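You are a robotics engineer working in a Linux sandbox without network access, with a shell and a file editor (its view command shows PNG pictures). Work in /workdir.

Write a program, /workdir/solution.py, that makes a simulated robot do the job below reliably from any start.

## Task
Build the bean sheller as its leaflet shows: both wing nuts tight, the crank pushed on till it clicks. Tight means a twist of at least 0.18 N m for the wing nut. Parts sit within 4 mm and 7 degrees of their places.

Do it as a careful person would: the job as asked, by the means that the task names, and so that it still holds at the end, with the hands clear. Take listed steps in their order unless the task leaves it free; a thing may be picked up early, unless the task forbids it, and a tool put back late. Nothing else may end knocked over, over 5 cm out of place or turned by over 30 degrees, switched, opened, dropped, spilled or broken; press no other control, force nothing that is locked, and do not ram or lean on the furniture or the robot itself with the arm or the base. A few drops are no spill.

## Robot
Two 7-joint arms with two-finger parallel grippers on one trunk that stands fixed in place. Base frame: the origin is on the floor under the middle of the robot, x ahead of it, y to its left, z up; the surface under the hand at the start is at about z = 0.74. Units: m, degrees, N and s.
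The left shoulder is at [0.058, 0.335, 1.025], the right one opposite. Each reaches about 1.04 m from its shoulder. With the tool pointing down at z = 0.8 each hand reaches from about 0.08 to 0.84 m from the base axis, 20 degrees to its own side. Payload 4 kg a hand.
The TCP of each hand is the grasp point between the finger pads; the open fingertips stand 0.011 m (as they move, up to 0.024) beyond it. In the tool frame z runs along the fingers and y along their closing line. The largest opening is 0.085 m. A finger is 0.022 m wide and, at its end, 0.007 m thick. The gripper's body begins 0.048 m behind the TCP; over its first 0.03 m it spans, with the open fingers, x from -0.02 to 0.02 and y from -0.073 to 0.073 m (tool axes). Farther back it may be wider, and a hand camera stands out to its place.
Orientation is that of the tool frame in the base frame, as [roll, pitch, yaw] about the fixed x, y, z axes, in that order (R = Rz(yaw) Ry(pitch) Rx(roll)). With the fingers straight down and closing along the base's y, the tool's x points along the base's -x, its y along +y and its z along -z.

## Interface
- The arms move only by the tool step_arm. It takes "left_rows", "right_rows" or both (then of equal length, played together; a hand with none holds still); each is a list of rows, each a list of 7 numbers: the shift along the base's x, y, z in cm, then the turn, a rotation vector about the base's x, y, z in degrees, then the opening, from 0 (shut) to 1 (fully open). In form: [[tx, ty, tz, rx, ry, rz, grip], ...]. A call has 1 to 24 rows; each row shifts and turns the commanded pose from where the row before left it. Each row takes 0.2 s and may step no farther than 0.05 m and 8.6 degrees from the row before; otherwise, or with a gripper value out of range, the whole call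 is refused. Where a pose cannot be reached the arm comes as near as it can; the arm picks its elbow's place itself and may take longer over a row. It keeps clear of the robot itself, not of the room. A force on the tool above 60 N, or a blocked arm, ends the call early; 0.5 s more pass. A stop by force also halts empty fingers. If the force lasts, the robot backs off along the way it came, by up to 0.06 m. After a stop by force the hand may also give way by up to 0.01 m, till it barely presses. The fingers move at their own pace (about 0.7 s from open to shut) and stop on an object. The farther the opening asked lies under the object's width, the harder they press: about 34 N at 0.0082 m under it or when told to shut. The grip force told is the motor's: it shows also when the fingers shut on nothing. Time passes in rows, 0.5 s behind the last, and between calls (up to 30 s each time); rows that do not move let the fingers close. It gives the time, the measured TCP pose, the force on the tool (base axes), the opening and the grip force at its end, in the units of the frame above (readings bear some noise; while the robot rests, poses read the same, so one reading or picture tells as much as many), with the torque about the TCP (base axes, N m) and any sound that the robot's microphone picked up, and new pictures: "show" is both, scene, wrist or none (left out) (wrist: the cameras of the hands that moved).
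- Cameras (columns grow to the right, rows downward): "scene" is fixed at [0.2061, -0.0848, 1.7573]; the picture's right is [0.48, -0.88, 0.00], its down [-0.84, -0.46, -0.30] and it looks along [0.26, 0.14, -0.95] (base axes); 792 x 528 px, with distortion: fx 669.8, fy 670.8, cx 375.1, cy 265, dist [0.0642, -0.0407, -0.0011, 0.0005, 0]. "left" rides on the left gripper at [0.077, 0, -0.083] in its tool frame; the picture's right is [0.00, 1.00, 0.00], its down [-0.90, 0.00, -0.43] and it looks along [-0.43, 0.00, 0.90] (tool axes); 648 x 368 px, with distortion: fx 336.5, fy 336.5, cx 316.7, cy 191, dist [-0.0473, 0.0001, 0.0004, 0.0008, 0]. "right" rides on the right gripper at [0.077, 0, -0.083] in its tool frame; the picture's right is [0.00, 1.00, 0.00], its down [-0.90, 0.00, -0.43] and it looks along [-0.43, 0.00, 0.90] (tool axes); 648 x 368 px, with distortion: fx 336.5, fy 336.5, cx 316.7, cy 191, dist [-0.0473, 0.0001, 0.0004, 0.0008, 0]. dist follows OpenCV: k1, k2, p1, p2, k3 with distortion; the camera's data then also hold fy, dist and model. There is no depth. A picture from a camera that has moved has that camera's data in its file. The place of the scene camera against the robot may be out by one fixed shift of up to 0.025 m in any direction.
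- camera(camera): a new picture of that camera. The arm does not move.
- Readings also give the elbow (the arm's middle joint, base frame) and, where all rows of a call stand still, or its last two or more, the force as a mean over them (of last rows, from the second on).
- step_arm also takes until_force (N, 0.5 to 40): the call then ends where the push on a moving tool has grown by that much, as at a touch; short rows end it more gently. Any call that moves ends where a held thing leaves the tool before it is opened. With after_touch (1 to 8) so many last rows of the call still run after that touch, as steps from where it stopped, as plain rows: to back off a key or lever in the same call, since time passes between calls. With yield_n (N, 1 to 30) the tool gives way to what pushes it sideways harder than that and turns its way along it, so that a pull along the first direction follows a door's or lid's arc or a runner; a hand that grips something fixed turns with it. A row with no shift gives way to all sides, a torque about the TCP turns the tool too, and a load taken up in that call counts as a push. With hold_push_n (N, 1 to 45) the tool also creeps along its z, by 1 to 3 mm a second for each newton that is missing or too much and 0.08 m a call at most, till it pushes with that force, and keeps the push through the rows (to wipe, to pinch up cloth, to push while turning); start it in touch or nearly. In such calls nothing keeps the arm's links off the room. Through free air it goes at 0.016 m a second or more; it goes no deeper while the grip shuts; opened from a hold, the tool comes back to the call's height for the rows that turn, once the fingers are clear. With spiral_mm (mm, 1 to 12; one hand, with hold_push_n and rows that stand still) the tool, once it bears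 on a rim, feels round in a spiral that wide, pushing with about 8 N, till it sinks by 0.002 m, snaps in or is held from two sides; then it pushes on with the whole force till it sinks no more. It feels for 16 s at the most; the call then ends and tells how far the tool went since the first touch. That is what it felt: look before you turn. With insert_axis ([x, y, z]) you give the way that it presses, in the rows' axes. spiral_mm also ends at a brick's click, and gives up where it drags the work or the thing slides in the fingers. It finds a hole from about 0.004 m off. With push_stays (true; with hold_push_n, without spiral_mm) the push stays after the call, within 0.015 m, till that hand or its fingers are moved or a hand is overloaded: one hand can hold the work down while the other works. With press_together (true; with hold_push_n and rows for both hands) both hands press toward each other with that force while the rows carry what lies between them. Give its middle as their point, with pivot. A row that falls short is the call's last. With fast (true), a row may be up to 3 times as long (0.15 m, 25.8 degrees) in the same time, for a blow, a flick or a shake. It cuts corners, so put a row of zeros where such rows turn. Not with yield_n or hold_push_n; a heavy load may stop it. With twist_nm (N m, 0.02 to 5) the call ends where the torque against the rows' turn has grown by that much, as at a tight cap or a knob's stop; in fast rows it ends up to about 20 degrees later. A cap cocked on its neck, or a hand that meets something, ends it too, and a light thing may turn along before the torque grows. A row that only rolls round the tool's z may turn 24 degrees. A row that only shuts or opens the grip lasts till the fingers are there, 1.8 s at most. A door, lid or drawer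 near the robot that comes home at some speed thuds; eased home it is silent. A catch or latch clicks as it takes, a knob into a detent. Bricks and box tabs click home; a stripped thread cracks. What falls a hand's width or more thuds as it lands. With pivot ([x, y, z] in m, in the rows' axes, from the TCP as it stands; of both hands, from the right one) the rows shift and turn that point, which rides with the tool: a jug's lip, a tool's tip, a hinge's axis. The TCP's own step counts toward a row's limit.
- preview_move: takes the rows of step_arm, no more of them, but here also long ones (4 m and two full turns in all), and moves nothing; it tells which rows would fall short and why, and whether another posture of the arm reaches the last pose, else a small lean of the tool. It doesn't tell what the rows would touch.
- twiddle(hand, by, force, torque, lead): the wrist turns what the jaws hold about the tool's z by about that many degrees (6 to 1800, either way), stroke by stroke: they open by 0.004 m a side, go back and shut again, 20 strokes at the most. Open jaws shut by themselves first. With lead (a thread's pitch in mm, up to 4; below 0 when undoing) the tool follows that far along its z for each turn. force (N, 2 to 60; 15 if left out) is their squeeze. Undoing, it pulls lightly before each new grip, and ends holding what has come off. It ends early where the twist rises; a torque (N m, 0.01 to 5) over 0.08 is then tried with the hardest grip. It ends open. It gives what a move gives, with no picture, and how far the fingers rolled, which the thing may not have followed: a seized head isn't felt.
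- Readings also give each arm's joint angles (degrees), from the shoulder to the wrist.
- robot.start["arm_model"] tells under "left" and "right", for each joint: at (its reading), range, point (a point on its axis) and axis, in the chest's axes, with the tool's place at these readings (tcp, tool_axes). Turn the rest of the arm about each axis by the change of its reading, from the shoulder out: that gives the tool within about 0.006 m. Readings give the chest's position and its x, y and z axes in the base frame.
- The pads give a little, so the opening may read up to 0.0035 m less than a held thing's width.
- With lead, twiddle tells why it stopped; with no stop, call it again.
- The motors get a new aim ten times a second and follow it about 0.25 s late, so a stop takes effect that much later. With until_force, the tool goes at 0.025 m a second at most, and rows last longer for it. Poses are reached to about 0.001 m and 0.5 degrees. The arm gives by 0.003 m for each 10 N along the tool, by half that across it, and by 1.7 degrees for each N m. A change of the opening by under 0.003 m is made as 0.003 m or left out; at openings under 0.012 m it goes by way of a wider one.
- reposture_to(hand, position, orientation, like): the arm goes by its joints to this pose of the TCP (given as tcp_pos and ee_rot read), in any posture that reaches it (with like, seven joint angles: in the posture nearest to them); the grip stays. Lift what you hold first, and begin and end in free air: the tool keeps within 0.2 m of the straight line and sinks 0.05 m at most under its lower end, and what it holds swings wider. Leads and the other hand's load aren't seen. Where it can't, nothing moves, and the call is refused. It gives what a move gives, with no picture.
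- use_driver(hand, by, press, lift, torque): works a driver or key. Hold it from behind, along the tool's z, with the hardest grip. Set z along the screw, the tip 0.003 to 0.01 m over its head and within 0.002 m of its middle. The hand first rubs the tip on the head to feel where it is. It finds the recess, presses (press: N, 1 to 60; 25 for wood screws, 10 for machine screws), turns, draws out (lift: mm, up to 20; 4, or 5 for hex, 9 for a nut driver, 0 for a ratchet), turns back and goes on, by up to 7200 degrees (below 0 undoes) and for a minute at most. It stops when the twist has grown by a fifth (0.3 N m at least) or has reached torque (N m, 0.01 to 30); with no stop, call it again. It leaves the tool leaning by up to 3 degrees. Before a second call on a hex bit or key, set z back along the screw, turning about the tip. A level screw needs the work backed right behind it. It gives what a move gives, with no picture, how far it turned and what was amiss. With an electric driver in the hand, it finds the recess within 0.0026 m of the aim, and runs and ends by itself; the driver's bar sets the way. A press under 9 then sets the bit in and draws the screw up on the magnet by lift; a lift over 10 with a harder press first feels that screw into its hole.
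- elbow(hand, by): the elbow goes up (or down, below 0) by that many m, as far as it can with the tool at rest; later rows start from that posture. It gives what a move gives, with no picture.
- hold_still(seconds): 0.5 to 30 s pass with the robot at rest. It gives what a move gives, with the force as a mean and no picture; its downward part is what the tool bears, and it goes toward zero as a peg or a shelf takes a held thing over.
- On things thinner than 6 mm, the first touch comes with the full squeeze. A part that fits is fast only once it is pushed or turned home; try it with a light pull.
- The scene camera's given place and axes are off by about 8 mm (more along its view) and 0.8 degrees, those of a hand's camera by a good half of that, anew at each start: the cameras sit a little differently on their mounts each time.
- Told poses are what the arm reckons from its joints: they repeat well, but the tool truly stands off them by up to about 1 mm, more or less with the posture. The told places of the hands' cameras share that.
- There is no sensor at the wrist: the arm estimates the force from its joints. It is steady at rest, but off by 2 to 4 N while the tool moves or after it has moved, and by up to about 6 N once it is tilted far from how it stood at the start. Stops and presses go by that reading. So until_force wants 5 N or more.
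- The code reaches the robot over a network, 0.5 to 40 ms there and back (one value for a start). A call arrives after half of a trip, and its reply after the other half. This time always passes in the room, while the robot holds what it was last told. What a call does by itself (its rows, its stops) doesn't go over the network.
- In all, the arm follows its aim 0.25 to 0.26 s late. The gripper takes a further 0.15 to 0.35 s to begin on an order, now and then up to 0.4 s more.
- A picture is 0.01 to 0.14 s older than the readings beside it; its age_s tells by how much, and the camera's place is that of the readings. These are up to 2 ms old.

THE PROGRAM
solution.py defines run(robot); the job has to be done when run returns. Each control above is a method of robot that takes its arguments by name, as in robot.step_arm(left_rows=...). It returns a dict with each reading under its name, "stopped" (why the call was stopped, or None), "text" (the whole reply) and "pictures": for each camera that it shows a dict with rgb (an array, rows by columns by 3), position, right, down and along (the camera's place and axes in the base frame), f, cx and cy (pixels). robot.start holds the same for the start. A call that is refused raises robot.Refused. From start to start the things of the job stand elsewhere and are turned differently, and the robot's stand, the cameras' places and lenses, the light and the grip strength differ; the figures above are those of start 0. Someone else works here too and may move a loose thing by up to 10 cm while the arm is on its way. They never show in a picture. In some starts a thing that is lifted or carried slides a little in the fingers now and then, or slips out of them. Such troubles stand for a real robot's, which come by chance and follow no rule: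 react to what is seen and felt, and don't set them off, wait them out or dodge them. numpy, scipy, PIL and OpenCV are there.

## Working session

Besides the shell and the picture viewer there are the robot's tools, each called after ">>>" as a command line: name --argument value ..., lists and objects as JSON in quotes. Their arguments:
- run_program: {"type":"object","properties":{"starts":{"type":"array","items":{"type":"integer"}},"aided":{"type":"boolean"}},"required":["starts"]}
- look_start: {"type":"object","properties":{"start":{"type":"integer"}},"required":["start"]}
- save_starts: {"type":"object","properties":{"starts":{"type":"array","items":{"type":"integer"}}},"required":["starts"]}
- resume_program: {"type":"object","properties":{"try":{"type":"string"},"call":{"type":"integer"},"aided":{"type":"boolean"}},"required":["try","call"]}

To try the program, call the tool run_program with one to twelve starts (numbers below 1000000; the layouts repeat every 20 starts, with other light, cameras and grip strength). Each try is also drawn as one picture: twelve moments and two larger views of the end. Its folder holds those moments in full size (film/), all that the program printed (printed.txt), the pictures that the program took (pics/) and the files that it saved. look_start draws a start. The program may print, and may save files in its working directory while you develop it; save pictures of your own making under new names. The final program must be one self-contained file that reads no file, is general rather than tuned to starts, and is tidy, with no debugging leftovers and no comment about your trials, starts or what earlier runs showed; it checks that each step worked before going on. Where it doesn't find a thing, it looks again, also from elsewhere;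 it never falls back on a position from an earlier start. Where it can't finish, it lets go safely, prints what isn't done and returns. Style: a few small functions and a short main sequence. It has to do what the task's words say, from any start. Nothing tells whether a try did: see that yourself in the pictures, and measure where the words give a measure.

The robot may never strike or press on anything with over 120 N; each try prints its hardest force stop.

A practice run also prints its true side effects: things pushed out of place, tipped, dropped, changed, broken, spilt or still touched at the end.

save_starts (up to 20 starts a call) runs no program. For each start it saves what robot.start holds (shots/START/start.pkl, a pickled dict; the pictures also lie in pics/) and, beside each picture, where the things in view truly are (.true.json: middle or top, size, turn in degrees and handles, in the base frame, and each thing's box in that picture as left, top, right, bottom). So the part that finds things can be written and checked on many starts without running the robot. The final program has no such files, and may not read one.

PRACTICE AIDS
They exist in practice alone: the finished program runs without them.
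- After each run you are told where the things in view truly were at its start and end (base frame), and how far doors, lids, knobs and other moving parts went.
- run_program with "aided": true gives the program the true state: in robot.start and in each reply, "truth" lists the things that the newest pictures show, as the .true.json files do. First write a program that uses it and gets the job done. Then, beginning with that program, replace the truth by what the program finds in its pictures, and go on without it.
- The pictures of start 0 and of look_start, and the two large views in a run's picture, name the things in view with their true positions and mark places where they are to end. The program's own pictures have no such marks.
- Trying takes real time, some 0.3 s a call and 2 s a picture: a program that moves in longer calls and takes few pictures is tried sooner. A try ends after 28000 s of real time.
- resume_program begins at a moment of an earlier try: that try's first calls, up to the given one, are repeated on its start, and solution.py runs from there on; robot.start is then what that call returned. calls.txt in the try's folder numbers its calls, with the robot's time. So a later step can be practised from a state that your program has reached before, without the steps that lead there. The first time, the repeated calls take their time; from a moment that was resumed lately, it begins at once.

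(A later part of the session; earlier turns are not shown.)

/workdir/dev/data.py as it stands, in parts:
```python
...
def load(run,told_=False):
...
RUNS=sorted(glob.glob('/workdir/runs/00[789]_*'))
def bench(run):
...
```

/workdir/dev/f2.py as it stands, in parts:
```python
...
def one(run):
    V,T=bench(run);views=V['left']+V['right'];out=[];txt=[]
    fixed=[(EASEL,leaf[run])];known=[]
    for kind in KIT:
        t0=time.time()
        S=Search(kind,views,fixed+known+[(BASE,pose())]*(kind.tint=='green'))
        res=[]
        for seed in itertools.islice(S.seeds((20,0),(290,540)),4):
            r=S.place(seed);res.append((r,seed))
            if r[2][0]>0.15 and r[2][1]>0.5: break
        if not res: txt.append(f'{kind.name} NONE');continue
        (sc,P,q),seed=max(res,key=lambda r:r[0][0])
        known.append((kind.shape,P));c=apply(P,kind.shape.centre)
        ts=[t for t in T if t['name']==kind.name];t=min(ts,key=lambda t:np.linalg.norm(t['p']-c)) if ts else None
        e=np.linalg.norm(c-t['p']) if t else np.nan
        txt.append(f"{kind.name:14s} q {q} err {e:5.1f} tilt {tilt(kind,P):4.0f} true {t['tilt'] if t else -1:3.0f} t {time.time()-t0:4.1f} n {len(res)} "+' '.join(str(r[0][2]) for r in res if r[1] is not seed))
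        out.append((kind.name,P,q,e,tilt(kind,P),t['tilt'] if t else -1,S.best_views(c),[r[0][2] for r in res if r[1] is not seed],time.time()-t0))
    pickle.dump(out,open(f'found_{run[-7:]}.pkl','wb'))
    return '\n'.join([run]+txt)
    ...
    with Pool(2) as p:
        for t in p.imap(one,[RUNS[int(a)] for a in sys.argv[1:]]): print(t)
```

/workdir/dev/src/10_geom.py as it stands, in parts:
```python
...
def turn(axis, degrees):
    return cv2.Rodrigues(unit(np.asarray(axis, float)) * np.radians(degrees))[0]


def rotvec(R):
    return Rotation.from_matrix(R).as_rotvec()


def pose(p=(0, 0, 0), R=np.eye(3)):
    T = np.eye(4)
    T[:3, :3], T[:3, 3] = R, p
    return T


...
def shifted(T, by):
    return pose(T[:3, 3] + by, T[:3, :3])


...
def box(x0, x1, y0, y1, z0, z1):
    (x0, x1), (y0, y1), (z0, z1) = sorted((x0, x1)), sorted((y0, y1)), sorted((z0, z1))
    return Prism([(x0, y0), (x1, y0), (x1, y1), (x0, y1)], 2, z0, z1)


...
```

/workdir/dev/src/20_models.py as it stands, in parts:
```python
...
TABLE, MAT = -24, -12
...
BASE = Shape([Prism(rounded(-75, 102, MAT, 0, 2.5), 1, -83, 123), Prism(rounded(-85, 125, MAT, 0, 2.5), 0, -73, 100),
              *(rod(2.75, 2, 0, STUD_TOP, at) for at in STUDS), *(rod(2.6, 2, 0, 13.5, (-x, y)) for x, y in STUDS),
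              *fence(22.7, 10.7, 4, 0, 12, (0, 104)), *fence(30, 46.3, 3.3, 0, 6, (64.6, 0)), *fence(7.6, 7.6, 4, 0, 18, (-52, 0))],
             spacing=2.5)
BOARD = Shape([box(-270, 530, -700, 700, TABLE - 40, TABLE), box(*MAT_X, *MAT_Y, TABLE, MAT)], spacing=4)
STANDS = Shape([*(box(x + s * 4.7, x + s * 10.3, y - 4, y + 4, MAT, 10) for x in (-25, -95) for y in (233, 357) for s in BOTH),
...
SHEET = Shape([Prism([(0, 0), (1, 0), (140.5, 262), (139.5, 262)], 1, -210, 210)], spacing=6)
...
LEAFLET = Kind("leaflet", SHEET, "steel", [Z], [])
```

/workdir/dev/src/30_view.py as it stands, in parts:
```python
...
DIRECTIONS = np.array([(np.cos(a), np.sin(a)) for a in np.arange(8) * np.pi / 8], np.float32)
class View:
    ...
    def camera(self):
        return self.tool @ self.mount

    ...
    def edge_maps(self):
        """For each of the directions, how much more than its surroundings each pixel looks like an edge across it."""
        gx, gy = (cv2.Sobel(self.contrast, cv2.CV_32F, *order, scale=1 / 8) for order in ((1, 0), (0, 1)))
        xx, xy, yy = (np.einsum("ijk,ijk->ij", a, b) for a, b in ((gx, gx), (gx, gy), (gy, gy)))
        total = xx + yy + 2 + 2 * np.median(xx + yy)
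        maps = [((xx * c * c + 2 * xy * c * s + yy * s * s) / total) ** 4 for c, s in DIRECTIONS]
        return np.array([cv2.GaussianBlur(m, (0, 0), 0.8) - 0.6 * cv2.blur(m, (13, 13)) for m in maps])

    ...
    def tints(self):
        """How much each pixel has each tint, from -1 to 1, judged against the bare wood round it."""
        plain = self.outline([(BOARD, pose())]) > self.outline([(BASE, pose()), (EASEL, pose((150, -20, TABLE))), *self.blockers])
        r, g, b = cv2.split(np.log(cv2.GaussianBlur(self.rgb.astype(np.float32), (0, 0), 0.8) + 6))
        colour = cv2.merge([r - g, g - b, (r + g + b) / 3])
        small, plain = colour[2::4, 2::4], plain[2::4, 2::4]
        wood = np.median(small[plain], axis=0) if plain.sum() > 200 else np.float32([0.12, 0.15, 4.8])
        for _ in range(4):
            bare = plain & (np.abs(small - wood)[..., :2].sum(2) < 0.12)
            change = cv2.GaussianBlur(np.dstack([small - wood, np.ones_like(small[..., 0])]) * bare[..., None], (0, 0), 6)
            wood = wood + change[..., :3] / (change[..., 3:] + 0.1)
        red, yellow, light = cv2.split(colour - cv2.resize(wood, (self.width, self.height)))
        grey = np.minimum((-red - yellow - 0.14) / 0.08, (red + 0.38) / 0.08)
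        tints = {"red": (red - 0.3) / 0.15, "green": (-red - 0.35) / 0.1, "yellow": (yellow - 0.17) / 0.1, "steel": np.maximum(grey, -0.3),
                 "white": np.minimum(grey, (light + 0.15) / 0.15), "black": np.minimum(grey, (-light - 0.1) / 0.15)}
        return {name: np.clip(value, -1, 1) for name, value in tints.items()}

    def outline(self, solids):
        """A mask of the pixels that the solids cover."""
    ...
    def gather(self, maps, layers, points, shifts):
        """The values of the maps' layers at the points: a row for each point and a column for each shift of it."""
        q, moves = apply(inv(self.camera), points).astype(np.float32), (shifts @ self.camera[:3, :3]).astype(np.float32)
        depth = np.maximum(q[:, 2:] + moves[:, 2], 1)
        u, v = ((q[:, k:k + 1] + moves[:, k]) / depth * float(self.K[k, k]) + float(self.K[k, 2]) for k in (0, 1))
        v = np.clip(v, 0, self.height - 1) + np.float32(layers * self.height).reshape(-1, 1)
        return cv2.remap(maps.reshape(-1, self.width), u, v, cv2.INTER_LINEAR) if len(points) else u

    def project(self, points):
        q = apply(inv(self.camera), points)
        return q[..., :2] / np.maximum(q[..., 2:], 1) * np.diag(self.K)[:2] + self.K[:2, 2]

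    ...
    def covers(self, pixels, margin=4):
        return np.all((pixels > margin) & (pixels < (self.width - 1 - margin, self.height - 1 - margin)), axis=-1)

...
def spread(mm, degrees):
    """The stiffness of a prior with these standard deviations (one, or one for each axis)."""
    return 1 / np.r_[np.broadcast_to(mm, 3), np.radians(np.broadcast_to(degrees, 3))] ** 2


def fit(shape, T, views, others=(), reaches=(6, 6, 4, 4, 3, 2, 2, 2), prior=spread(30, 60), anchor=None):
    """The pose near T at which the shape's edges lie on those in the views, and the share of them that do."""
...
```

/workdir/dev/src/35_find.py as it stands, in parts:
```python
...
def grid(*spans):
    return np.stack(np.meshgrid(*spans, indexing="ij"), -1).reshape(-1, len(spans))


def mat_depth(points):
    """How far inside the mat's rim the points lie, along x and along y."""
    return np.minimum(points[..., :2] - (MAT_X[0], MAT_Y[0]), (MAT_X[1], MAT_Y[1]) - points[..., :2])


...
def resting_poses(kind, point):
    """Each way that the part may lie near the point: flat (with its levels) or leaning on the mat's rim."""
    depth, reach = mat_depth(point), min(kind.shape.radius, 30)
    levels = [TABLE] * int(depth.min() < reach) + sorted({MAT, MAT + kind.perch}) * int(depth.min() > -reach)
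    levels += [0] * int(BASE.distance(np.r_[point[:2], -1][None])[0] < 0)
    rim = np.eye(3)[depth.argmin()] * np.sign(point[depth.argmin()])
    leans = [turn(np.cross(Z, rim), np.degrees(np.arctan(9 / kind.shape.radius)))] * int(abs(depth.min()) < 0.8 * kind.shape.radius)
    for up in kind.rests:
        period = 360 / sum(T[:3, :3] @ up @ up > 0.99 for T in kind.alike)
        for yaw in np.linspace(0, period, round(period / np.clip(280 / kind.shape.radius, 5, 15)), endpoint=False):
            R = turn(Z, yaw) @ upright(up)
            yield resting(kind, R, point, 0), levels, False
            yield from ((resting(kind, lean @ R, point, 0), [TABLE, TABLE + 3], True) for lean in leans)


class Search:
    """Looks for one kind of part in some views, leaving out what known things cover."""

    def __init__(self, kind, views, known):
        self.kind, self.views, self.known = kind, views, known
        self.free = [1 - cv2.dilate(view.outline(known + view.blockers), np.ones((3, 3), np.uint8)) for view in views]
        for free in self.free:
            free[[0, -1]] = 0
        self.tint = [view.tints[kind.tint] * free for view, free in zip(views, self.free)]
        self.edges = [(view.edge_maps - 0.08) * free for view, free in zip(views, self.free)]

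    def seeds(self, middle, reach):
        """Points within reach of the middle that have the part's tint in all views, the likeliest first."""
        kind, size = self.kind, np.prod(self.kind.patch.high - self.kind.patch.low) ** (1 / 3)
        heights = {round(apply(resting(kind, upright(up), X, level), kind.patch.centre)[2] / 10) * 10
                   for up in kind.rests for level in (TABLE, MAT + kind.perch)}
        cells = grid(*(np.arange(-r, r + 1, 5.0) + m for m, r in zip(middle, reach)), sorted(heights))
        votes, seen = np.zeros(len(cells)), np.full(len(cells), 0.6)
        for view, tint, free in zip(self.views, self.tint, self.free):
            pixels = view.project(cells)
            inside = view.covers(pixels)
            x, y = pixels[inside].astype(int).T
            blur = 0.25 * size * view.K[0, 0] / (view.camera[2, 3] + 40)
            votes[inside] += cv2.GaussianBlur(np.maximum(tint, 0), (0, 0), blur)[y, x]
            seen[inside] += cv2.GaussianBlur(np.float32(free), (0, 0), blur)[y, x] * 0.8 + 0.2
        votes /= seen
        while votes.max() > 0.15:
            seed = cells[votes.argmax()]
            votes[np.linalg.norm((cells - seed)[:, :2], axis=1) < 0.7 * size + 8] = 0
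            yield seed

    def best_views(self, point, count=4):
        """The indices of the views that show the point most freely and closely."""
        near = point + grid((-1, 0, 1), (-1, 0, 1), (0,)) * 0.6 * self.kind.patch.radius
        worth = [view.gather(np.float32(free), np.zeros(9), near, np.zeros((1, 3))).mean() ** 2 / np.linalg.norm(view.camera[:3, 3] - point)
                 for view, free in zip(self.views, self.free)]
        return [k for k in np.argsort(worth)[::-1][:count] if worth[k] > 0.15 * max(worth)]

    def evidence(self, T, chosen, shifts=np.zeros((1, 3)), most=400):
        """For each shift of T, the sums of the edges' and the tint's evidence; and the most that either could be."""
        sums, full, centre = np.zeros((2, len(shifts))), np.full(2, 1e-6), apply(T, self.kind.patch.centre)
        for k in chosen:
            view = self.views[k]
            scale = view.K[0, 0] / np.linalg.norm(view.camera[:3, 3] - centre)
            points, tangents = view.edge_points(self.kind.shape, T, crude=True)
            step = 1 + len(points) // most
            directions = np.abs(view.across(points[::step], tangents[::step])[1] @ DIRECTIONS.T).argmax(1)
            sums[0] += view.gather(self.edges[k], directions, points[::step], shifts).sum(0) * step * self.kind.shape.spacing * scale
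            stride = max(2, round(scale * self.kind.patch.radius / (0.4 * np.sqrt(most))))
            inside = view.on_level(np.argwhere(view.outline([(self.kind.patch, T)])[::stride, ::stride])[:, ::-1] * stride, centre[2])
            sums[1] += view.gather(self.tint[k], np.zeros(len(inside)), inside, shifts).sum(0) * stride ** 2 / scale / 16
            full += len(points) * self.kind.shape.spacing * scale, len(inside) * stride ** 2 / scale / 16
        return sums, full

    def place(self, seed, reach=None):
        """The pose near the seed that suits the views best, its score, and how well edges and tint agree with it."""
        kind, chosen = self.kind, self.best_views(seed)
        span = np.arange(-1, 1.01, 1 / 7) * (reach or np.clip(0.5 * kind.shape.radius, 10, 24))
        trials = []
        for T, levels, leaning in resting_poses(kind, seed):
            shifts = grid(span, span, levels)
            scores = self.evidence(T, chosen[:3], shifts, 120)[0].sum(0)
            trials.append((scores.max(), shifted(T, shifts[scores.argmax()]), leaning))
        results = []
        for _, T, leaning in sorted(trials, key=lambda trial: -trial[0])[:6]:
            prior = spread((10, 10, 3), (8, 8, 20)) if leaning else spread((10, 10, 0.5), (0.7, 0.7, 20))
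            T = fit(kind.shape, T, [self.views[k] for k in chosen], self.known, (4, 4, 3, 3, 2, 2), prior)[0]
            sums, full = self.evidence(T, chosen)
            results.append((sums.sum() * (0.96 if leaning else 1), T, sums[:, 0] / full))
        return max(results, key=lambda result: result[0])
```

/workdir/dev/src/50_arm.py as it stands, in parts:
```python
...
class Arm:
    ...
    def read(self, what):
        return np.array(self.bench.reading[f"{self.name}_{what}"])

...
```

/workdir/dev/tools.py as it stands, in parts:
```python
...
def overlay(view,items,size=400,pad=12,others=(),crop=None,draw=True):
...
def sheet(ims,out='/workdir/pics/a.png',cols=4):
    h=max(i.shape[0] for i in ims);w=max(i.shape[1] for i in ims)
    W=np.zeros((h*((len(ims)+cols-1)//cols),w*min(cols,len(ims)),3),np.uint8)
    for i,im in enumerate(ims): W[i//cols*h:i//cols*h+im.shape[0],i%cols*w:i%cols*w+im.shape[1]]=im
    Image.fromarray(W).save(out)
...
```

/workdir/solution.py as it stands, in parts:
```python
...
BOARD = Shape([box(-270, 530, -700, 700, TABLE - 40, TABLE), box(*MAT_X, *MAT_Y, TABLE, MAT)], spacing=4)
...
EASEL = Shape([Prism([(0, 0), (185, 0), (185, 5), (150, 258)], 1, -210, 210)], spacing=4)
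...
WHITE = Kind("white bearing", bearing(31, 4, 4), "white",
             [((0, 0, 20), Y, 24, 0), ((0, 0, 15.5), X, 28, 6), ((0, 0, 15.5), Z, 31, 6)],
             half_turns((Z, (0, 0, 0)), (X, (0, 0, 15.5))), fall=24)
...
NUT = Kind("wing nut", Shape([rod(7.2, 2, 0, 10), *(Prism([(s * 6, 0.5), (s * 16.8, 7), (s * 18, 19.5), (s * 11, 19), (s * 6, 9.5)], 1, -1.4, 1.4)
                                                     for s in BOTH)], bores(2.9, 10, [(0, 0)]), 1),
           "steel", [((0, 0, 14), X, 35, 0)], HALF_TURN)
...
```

```bash
cd /workdir/dev; python - <<'E'
s=open('src/30_view.py').read()
s=s.replace('''        total = xx + yy + 2 + 2 * np.median(xx + yy)
        maps = [((xx * c * c + 2 * xy * c * s + yy * s * s) / total) ** 4 for c, s in DIRECTIONS]
''','''        total = xx + yy + 1e-6
        strength = total / (total + 3 + 4 * np.median(total))
        maps = [((xx * c * c + 2 * xy * c * s + yy * s * s) / total) ** 4 * strength for c, s in DIRECTIONS]
''')
open('src/30_view.py','w').write(s)
s=open('src/35_find.py').read()
i=s.index('        votes, seen = ');j=s.index('    def best_views')
s=s[:i]+'''        votes, seen = np.zeros(len(cells)), np.full(len(cells), 0.7)
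        for view, tint, free in zip(self.views, self.tint, self.free):
            pixels = view.project(cells)
            inside = view.covers(pixels)
            x, y = pixels[inside].astype(int).T
            blur = 0.25 * size * view.K[0, 0] / (view.camera[2, 3] + 40)
            free = np.float32(free * view.outline([(BOARD, pose())]))
            core, halo, weight = (smooth(image, blur * k)[y, x] for image, k in ((np.maximum(tint, 0) * free, 1), (np.maximum(tint, 0), 3), (free, 1)))
            votes[inside] += np.sqrt(np.maximum(core - 0.8 * halo, 0))
            seen[inside] += weight * 0.8 + 0.2
        votes /= seen
        while votes.max() > 0.2:
            seed = peak = cells[votes.argmax()]
            for _ in range(3):
                near = np.linalg.norm(cells - seed, axis=1) < kind.patch.radius
                seed = np.average(cells[near], axis=0, weights=votes[near] ** 4)
            votes[np.linalg.norm((cells - peak)[:, :2], axis=1) < 0.7 * size + 8] = 0
            yield seed

'''+s[j:]
s=s.replace('''def mat_depth''','''def smooth(image, sigma):
    for _ in range(2):
        image = cv2.blur(image, (1 + 2 * round(1.2 * sigma),) * 2)
    return image


def mat_depth''')
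s=s.replace('''        self.edges = [(view.edge_maps - 0.08) * free for view, free in zip(views, self.free)]
''','''
    @cache
    def edges(self, k, sigma):
        return (np.array([smooth(layer, sigma) for layer in self.views[k].edge_maps]) * (1 + sigma / 2) - 0.08) * self.free[k]
''')
s=s.replace("shifts=np.zeros((1, 3)), most=400):","shifts=np.zeros((1, 3)), most=400, blur=0):").replace("view.gather(self.edges[k], ","view.gather(self.edges(k, round(blur * 336 / (view.camera[2, 3] + 40))), ")
s=s.replace("shifts, 120)[0]","shifts, 120, 0.3 * (span[1] - span[0]))[0]").replace("(4, 4, 3, 3, 2, 2), prior","(5, 4, 3, 3, 2, 2), prior")
open('src/35_find.py','w').write(s)
E
cat > rep.py <<'E'
import pickle,glob,numpy as np,collections,sys
np.set_printoptions(precision=2,suppress=True,linewidth=170)
K=collections.defaultdict(list);F=collections.defaultdict(list)
for f in sorted(glob.glob('found_*.pkl')):
    for name,P,q,e,ti,tt,ch,others,t in pickle.load(open(f,'rb')):
        bad=(e>3 and not(name=='wing nut' and e>25)) or (tt>=0 and 'roller' not in name and name!='wing nut' and abs(ti-tt)>8)
        if bad or q[0]<0.12: print(f[6:13],name,q,'err %.1f tilt %.0f true %.0f'%(e,ti,tt),P[:3,3])
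        if not bad: K[name].append([*q,e,t])
        F[name]+=[o[0] for o in others]
for k,v in K.items():
    v=np.array(v);print('%-14s'%k,len(v),'min q',v[:,:2].min(0),'med',np.nanmedian(v[:,:3],0) if not np.isnan(v[:,2]).all() else np.median(v[:,:2],0),'t %.1f'%v[:,3].mean(),'others',np.sort(F[k])[::-1][:4])
E
sed -i 's/if r\[2\]\[0\]>0.15 and r\[2\]\[1\]>0.5: break/if r[2][0]>0.17 and r[2][1]>0.2: break/; s/: print(t)$/: pass/' f2.py
export OMP_NUM_THREADS=1 OPENBLAS_NUM_THREADS=1; time python f2.py 0 1 2 3 4 5 6 7 8 9 10; python rep.py
```

```text
Still running in the background as job /tmp/bash_jobs.1000/91b115dcf5d6 (pid 2456).
```

```bash
top -b -n1 | head -15; free -m; ls -la /workdir/dev/found*
```

```text
top - 03:11:18 up  2:35,  0 users,  load average: 4.25, 3.74, 2.26
Tasks: 84 total, 3 running, 81 sleep, 0 d-sleep, 0 stopped, 0 zombie
%Cpu(s): 90.5 us,  9.5 sy,  0.0 ni,  0.0 id,  0.0 wa,  0.0 hi,  0.0 si,  0.0 st 
MiB Mem :   3984.7 total,    737.5 free,   3264.6 used,    200.4 buff/cache     
MiB Swap:      0.0 total,      0.0 free,      0.0 used.    720.2 avail Mem 

  PID USER      PR  NI    VIRT    RES    SHR S  %CPU  %MEM     TIME+ COMMAND
 2463 agent     20   0 2708592   2.3g  17044 R  96.6  58.0   3:39.80 python3.13
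 2472 agent     20   0 1190872 708124  22432 R  96.6  17.4   0:07.78 python3.13
    1 root      10 -10   65524  13512  10140 S   0.0   0.3   0:26.35 process_a+
    2 root      20   0       0      0      0 S   0.0   0.0   0:00.00 kthreadd
    3 root      20   0       0      0      0 S   0.0   0.0   0:00.00 pool_work+
    4 root       0 -20       0      0      0 I   0.0   0.0   0:00.00 kworker/R+
    5 root       0 -20       0      0      0 I   0.0   0.0   0:00.00 kworker/R+
    6 root       0 -20       0      0      0 I   0.0   0.0   0:00.00 kworker/R+
               total        used        free      shared  buff/cache   available
Mem:            3984        3267         734          13         200         717
Swap:              0           0           0
-rw-r--r-- 1 agent agent 7009 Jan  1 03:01 /workdir/dev/found__start6.pkl
-rw-r--r-- 1 agent agent 7134 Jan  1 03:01 /workdir/dev/found_start20.pkl
-rw-r--r-- 1 agent agent 8207 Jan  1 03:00 /workdir/dev/found_start22.pkl
-rw-r--r-- 1 agent agent 7673 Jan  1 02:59 /workdir/dev/found_start24.pkl
```

```bash
kill -- -$(cat /tmp/bash_jobs.1000/91b115dcf5d6/pid); cd /workdir/dev; python - <<'E'
s=open('src/35_find.py').read()
s=s.replace('''    @cache
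    def edges(self, k, sigma):
        return (np.array([smooth(layer, sigma) for layer in self.views[k].edge_maps]) * (1 + sigma / 2) - 0.08) * self.free[k]
''','''    def edges(self, k, sigma):
        if (k, sigma) not in self.maps:
            layers = np.array([smooth(layer, sigma) for layer in self.views[k].edge_maps])
            self.maps[k, sigma] = (layers * (1 + sigma / 2) - 0.08) * self.free[k]
        return self.maps[k, sigma]
''').replace("self.kind, self.views, self.known = kind, views, known","self.kind, self.views, self.known, self.maps = kind, views, known, {}")
open('src/35_find.py','w').write(s)
E
export OMP_NUM_THREADS=1 OPENBLAS_NUM_THREADS=1; time timeout 500 python f2.py 0 1 2 3 4 5 6 7 8 9 10; python rep.py
```

```text
_start6 top plate [0.41 0.88] err 7.9 tilt 2 true 0 [-170.94  296.27  -10.73]
_start6 white roller [0.28 0.88] err 3.1 tilt 0 true 90 [-95.4  295.11   4.92]
_start6 black roller [0.27 0.68] err 3.4 tilt 0 true 90 [-25.12 295.27   4.82]
start20 brass bearing [0.2  0.64] err 1.8 tilt 26 true 35 [ 136.69 -337.33  -17.65]
start20 wing nut [0.12 0.11] err nan tilt 90 true -1 [-75.42  58.72  -4.52]
start21 top plate [0.38 0.84] err 7.8 tilt 2 true 0 [-169.81  296.88  -10.56]
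start21 white roller [0.27 0.46] err 3.4 tilt 0 true 90 [-94.75 295.83   4.98]
start21 white bearing [ 0.04 -0.54] err 241.8 tilt 1 true 0 [-70.54  86.38 -12.22]
start22 top plate [0.46 0.89] err 7.8 tilt 1 true 0 [-169.88  297.26  -10.42]
start22 white roller [0.29 0.75] err 4.0 tilt 0 true 90 [-94.19 296.03   4.21]
start22 black roller [0.26 0.77] err 4.1 tilt 0 true 90 [-24.26 296.     4.18]
start24 top plate [0.36 0.8 ] err 7.9 tilt 2 true 0 [-170.69  296.48  -10.78]
start24 black roller [0.27 0.84] err 3.1 tilt 1 true 90 [-25.27 295.72   5.29]
start24 white bearing [0.01 0.1 ] err 92.5 tilt 90 true 0 [ -61.71 -189.03    0.2 ]
start24 wing nut [0.11 0.15] err nan tilt 90 true -1 [-75.34  60.68  -4.81]
start25 top plate [0.35 0.78] err 8.0 tilt 2 true 0 [-170.63  296.89  -10.78]
start27 black roller [0.26 0.77] err 3.1 tilt 0 true 90 [-24.71 295.41   5.23]
start28 top plate [0.34 0.84] err 9.5 tilt 2 true 0 [-169.68  298.42  -11.92]
start28 black roller [0.22 0.77] err 4.5 tilt 0 true 90 [-23.13 295.93   4.63]
start28 wing nut [0.08 0.91] err 593.2 tilt 90 true 90 [236.27 287.69 -16.88]
start29 black roller [0.27 0.75] err 3.3 tilt 0 true 90 [-25.31 295.3    4.8 ]
start30 white bearing [0.05 0.45] err 403.9 tilt 90 true 0 [181.69 260.81 -11.93]
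start30 wing nut [0.1  0.16] err nan tilt 90 true -1 [-75.62  59.51  -4.36]
gear guard     11 min q [0.23 0.25] med [0.32 0.5  1.45] t 1.9 others []
feed chute     11 min q [0.28 0.32] med [0.31 0.89 1.21] t 2.5 others [-0.01 -0.04]
crank          11 min q [0.33 0.23] med [0.35 0.32] t 0.8 others []
pod pan        11 min q [0.19 0.58] med [0.22 0.76 1.18] t 1.0 others [0.06 0.06 0.05 0.02]
side frame     22 min q [0.19 0.26] med [0.29 0.7  1.04] t 0.7 others [ 0.18 -0.02 -0.02 -0.05]
red buffer     22 min q [0.33 0.62] med [0.48 0.82 0.78] t 0.4 others []
brass bearing  21 min q [0.14 0.38] med [0.23 0.78 0.96] t 1.0 others [0.13 0.12 0.08 0.07]
black bearing  22 min q [0.15 0.33] med [0.26 0.64 0.65] t 1.1 others [0.15 0.05 0.04 0.04]
white bearing  19 min q [0.19 0.28] med [0.25 0.53 0.59] t 1.0 others [0.08 0.07 0.05 0.05]
wing nut       22 min q [0.08 0.11] med [0.28 0.67 1.57] t 1.5 others [0.14 0.12 0.12 0.12]
top plate      5 min q [0.44 0.78] med [0.47 0.84 1.04] t 0.8 others []
white roller   8 min q [0.23 0.72] med [0.28 0.84 2.38] t 2.1 others [0.03 0.03 0.01 0.01]
black roller   5 min q [0.24 0.55] med [0.27 0.77 2.85] t 0.8 others []
real	2m6.441s
user	3m56.296s
sys	0m1.777s
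```

```bash
cd /workdir/dev; cat > f3.py <<'E'
from data import *
leaf=pickle.load(open('leaf.pkl','rb'));KN={k.name:k for k in KIT}
ims=[]
for i,kind in ((2,WHITE),(5,WHITE),(10,WHITE),(1,NUT),(5,NUT),(10,NUT),(8,NUT)):
    run=RUNS[i];V,T=bench(run);views=V['left']+V['right']
    F=pickle.load(open(f'found_{run[-7:]}.pkl','rb'))
    known=[(EASEL,leaf[run])]+[(KN[f[0]].shape,f[1]) for f in F if f[2][0]>0.13]
    S=Search(kind,views,known)
    print(run[-7:],kind.name,[np.round(s).tolist() for s in itertools.islice(S.seeds((20,0),(290,540)),6)],[t['p'] for t in T if t['name']==kind.name],[f[1][:3,3] for f in F if f[0]==kind.name])
    for k in (12,13):
        v=views[k];t=v.tints[kind.tint]
        im=(v.rgb*(0.4+0.6*S.free[k][...,None])).astype(np.uint8);im2=np.dstack([t*127+128]*3).astype(np.uint8)
        ims+=[cv2.resize(x[::-1,::-1],None,fx=.75,fy=.75,interpolation=cv2.INTER_AREA) for x in (im,im2)]
sheet(ims[:24],cols=4)
E
python f3.py
```

```text
start21 white bearing [[-61.0, 84.0, -5.0], [-61.0, 54.0, -5.0], [183.0, -243.0, -4.0], [101.0, 104.0, -6.0], [102.0, -52.0, -6.0], [102.0, 70.0, -5.0]] [array([ 180., -244.,   -9.]), array([  49., -124.,    3.])] [array([  48.84, -123.99,  -12.24]), array([-70.54,  86.38, -12.22])]
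start24 white bearing [[-49.0, -175.0, -5.0], [-61.0, 85.0, -5.0], [-61.0, 54.0, -5.0], [51.0, -170.0, -5.0], [33.0, -80.0, -6.0], [-55.0, -86.0, -7.0]] [array([  91., -120.,    3.]), array([  40., -172.,    3.])] [array([  90.38, -119.61,  -12.28]), array([ -61.71, -189.03,    0.2 ])]
start30 white bearing [[194.0, 264.0, -5.0], [226.0, 275.0, -4.0], [-61.0, 85.0, -5.0], [-61.0, 54.0, -5.0], [293.0, 270.0, -4.0], [265.0, 270.0, -4.0]] [array([ 112., -234.,    3.]), array([  53., -116.,    3.])] [array([ 111.45, -234.  ,  -12.47]), array([181.69, 260.81, -11.93])]
start20 wing nut [[-61.0, 90.0, -8.0], [-61.0, 58.0, -8.0], [-260.0, -67.0, -13.0], [-259.0, -33.0, -12.0], [-260.0, 99.0, -10.0], [-131.0, -400.0, -10.0]] [] [array([-184.56, -161.5 ,   -5.13]), array([-75.42,  58.72,  -4.52])]
start24 wing nut [[-50.0, -177.0, -9.0], [-61.0, 89.0, -8.0], [-61.0, 57.0, -8.0], [-260.0, 39.0, -9.0], [-262.0, 69.0, -15.0], [28.0, -84.0, -15.0]] [] [array([-160.93, -346.93,   -5.09]), array([-75.34,  60.68,  -4.81])]
start30 wing nut [[193.0, 265.0, -9.0], [220.0, 274.0, -8.0], [-61.0, 89.0, -9.0], [-61.0, 57.0, -8.0], [278.0, 270.0, -7.0], [-145.0, -310.0, -7.0]] [] [array([-130.39, -119.13,   -5.26]), array([-75.62,  59.51,  -4.36])]
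start28 wing nut [[227.0, 269.0, -9.0], [251.0, 282.0, -11.0], [203.0, 250.0, -1.0], [-61.0, 88.0, -8.0], [-61.0, 57.0, -8.0], [296.0, 262.0, -9.0]] [array([ -75., -228.,   -5.])] [array([236.27, 287.69, -16.88]), array([ -67.08, -230.19,   -4.8 ])]
```

View /workdir/pics/a.png

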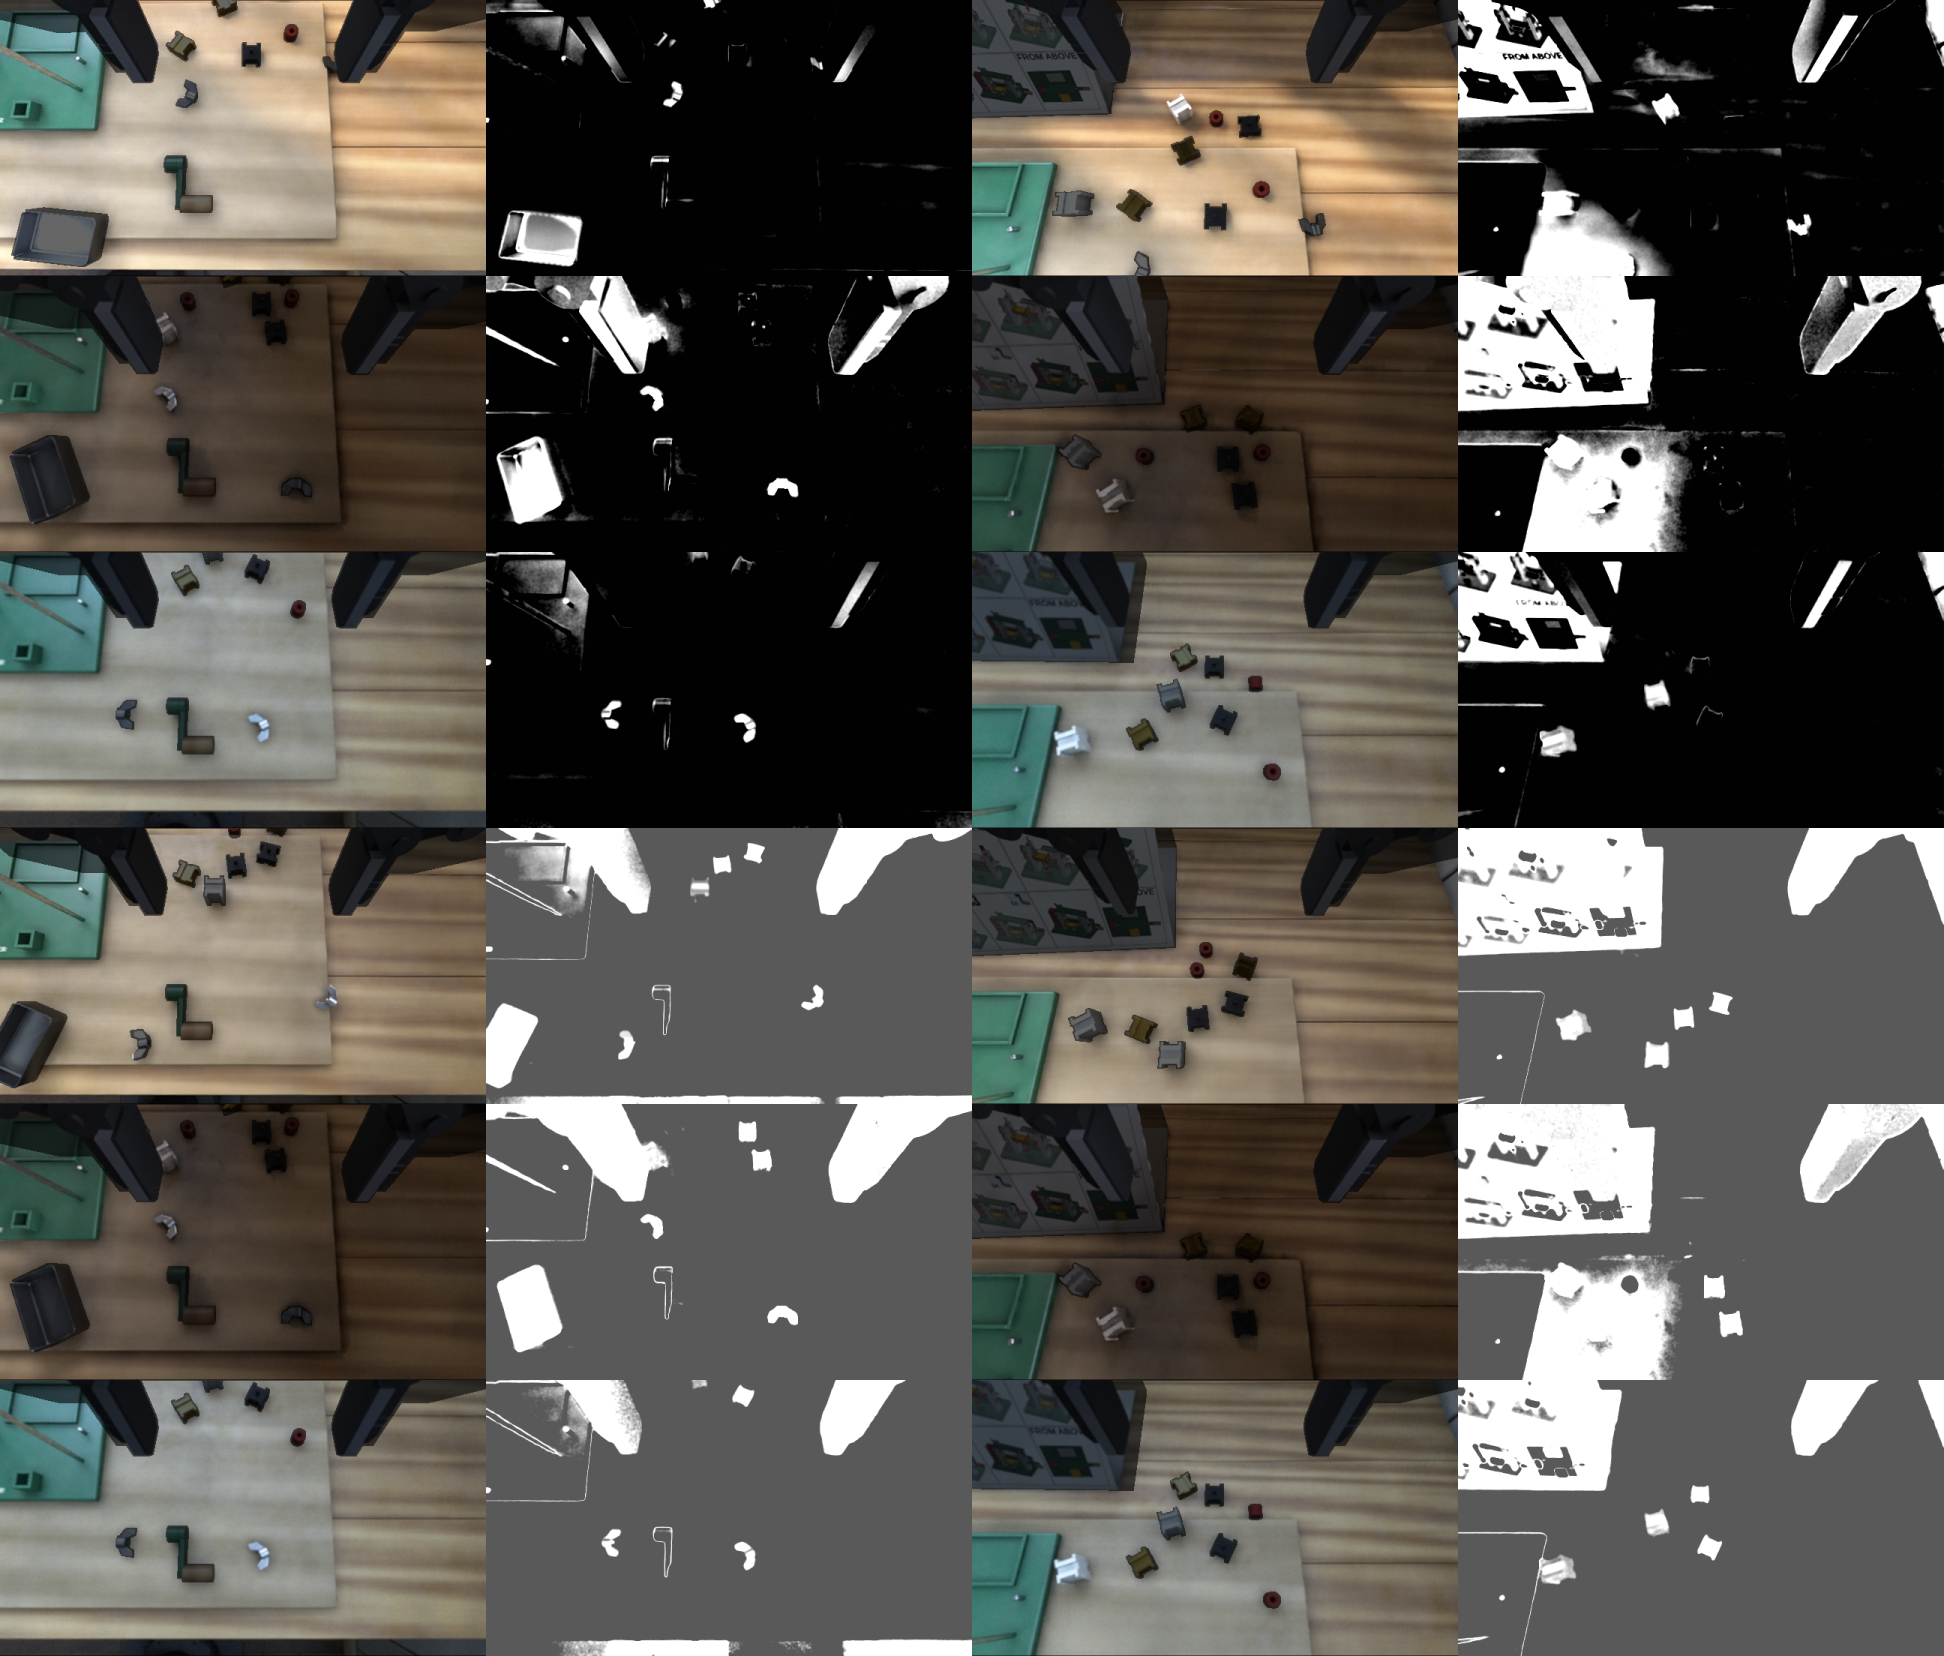

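```bash
cd /workdir/dev; python - <<'E'
s=open('src/30_view.py').read()
s=s.replace('"steel": np.maximum(grey, -0.3)','"steel": grey').replace("(light + 0.15) / 0.15","light / 0.15")
open('src/30_view.py','w').write(s)
s=open('src/20_models.py').read()
s=s.replace("box(-270, 530,","box(-254, 530,")
open('src/20_models.py','w').write(s)
s=open('src/35_find.py').read()
i=s.index("            core, halo");j=s.index("            seen[inside]")
s=s[:i]+'''            tinted = np.maximum(tint, 0)
            core, halo, weight, edgy = (smooth(image, blur * k)[y, x]
                                        for image, k in ((tinted * free, 1), (tinted, 3), (free, 1), (view.edge_maps.max(0), 2)))
            votes[inside] += np.sqrt(np.maximum(core - 0.8 * halo, 0) * np.clip(edgy / 0.1, 0, 1))
'''+s[j:]
i=s.index("        results = []")
s=s[:i]+'''        results = [self.settle(T, chosen, LEANING if leaning else FLAT) for _, T, leaning in sorted(trials, key=lambda trial: -trial[0])[:6]]
        best = max(results, key=lambda result: result[0])
        return max(best, self.settle(best[1], chosen, ANYHOW), key=lambda result: result[0])

    def settle(self, T, chosen, prior):
        T = fit(self.kind.shape, T, [self.views[k] for k in chosen], self.known, (6, 4, 3, 3, 2, 2), prior)[0]
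        sums, full = self.evidence(T, chosen)
        return sums.sum() * (1 if prior is FLAT else 0.95), T, sums[:, 0] / full
'''
s=s.replace('''class Search:''','''FLAT, LEANING, ANYHOW = spread((10, 10, 0.5), (0.7, 0.7, 20)), spread((10, 10, 3), (8, 8, 20)), spread(10, 15)


class Search:''')
s=s.replace('''            shifts = grid(span, span, levels)
            scores = self.evidence(T, chosen[:3], shifts, 120, 0.3 * (span[1] - span[0]))[0].sum(0)
            trials.append((scores.max(), shifted(T, shifts[scores.argmax()]), leaning))''','''            shifts = grid(levels, span, span)[:, ::-1]
            scores = self.evidence(T, chosen[:3], shifts, 120, 0.3 * (span[1] - span[0]))[0].sum(0)
            trials += [(row.max(), shifted(T, moves[row.argmax()]), leaning)
                       for row, moves in zip(np.split(scores, len(levels)), np.split(shifts, len(levels)))]''').replace("[TABLE, TABLE + 3]","[TABLE + 1]").replace("[:6]]","[:8]]")
s+='''

def find_leaflet(views):
    search, chosen = Search(LEAFLET, views, [(BASE, pose())]), range(len(views))
    shifts, trials = grid(np.arange(-45, 46, 3.0), np.arange(-120, 121, 3.0), [0]), []
    for yaw in range(-14, 15, 2):
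        T = pose((170, 20, TABLE), turn(Z, yaw))
        scores = search.evidence(T, chosen, shifts, 60, 1)[0].T @ (1, 0.15)
        trials.append((scores.max(), shifted(T, shifts[scores.argmax()])))
    fits = [fit(SHEET, T, views, prior=spread((10, 10, 0.3), (0.1, 1, 5))) for _, T in sorted(trials, key=lambda trial: -trial[0])[:3]]
    return max(fits, key=lambda result: result[1])
'''
open('src/35_find.py','w').write(s)
E
cat > f1.py <<'E'
from data import *
ims=[];res={}
for run in RUNS:
    V,T=bench(run);views=V['left']+V['right'];t0=time.time()
    P2,share=find_leaflet(views)
    print(run[-7:],P2[:3,3],np.degrees(rotvec(P2[:3,:3])),round(share,2),round(time.time()-t0,1));res[run]=P2
pickle.dump(res,open('leaf.pkl','wb'))
E
sed -i "s/+\[(BASE,pose())\]\*(kind.tint=='green')/+[(BASE,pose())]/; s/S.seeds((20,0),(290,540)),4/S.seeds((30,0),(280,540)),8/" f2.py
export OMP_NUM_THREADS=1 OPENBLAS_NUM_THREADS=1; python f1.py;  time timeout 500 python f2.py 0 1 2 3 4 5 6 7 8 9 10; python rep.py
```

```text
_start6 [144.57  29.29 -23.34] [-0.02 -0.18 -0.94] 0.5 1.4
start20 [165.41 -23.95 -23.16] [ 0.03 -0.25  2.73] 0.56 1.1
start21 [175.79  74.17 -23.48] [-0.14 -1.14  1.59] 0.54 1.1
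start22 [161.75  18.73 -23.29] [-0.04  0.11  4.71] 0.57 1.2
start23 [184.36 -20.12 -23.21] [0.15 0.71 5.27] 0.55 1.2
start24 [159.77  -1.71 -23.43] [-0.05  0.13  2.4 ] 0.59 1.2
start25 [183.04 -16.98 -23.41] [ 0.07 -1.91 -3.94] 0.41 1.1
start27 [156.28  35.09 -23.37] [-0.14  0.43 -4.1 ] 0.56 1.2
start28 [184.76  73.21 -23.68] [-0.01 -0.1  -9.29] 0.37 1.1
start29 [157.67   7.23 -23.02] [ 0.01 -0.22  1.79] 0.49 1.2
start30 [176.83  27.96 -23.69] [-0.02 -0.32 -0.86] 0.34 1.1
start21 white roller [0.27 0.45] err 3.4 tilt 0 true 90 [-94.74 295.69   4.96]
start22 white roller [0.29 0.73] err 4.1 tilt 0 true 90 [-94.15 296.17   4.15]
start22 black roller [0.26 0.77] err 4.1 tilt 0 true 90 [-24.26 295.97   4.19]
start30 white bearing [0.03 0.7 ] err 424.6 tilt 1 true 0 [243.52 262.99 -23.89]
top plate      11 min q [0.43 0.78] med [0.47 0.85 1.22] t 1.2 others []
gear guard     11 min q [0.22 0.24] med [0.32 0.51 1.43] t 1.8 others []
feed chute     11 min q [0.28 0.32] med [0.31 0.89 1.21] t 2.4 others [ 0.01 -0.   -0.03]
crank          11 min q [0.33 0.23] med [0.35 0.32] t 0.8 others []
white roller   9 min q [0.23 0.71] med [0.29 0.83 1.02] t 1.8 others [0.03 0.02 0.01 0.01]
black roller   10 min q [0.23 0.55] med [0.27 0.75 1.43] t 0.9 others []
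pod pan        11 min q [0.2  0.43] med [0.22 0.66 1.47] t 1.1 others [ 0.07  0.02  0.   -0.02]
side frame     22 min q [0.19 0.17] med [0.27 0.61 0.94] t 0.9 others [ 0.28 -0.03 -0.04 -0.04]
red buffer     22 min q [0.33 0.62] med [0.48 0.81 0.77] t 0.5 others []
brass bearing  22 min q [0.14 0.38] med [0.24 0.78 1.03] t 1.3 others [0.15 0.13 0.13 0.11]
black bearing  22 min q [0.15 0.33] med [0.26 0.64 0.65] t 1.2 others [0.15 0.04 0.04]
white bearing  21 min q [ 0.19 -0.08] med [0.25 0.43 0.57] t 1.5 others [0.23 0.23 0.1  0.08]
wing nut       22 min q [0.16 0.1 ] med [0.29 0.6  1.54] t 1.4 others [0.07 0.07 0.06 0.06]
real	2m27.401s
user	4m18.948s
sys	0m3.468s
```

```bash
cd /workdir/dev; cat > f4.py <<'E'
from data import *
leaf=pickle.load(open('leaf.pkl','rb'));ims=[]
for i in (6,8,10):
    V,T=bench(RUNS[i]);views=V['left']+V['right'];P=leaf[RUNS[i]]
    for k in (5,13,8): ims.append(overlay(views[k],[(SHEET,P),(EASEL,P)],size=640,crop=(324,184,324))[140:420])
sheet(ims,cols=3)
E
python f4.py
```

```text
(no output)
```

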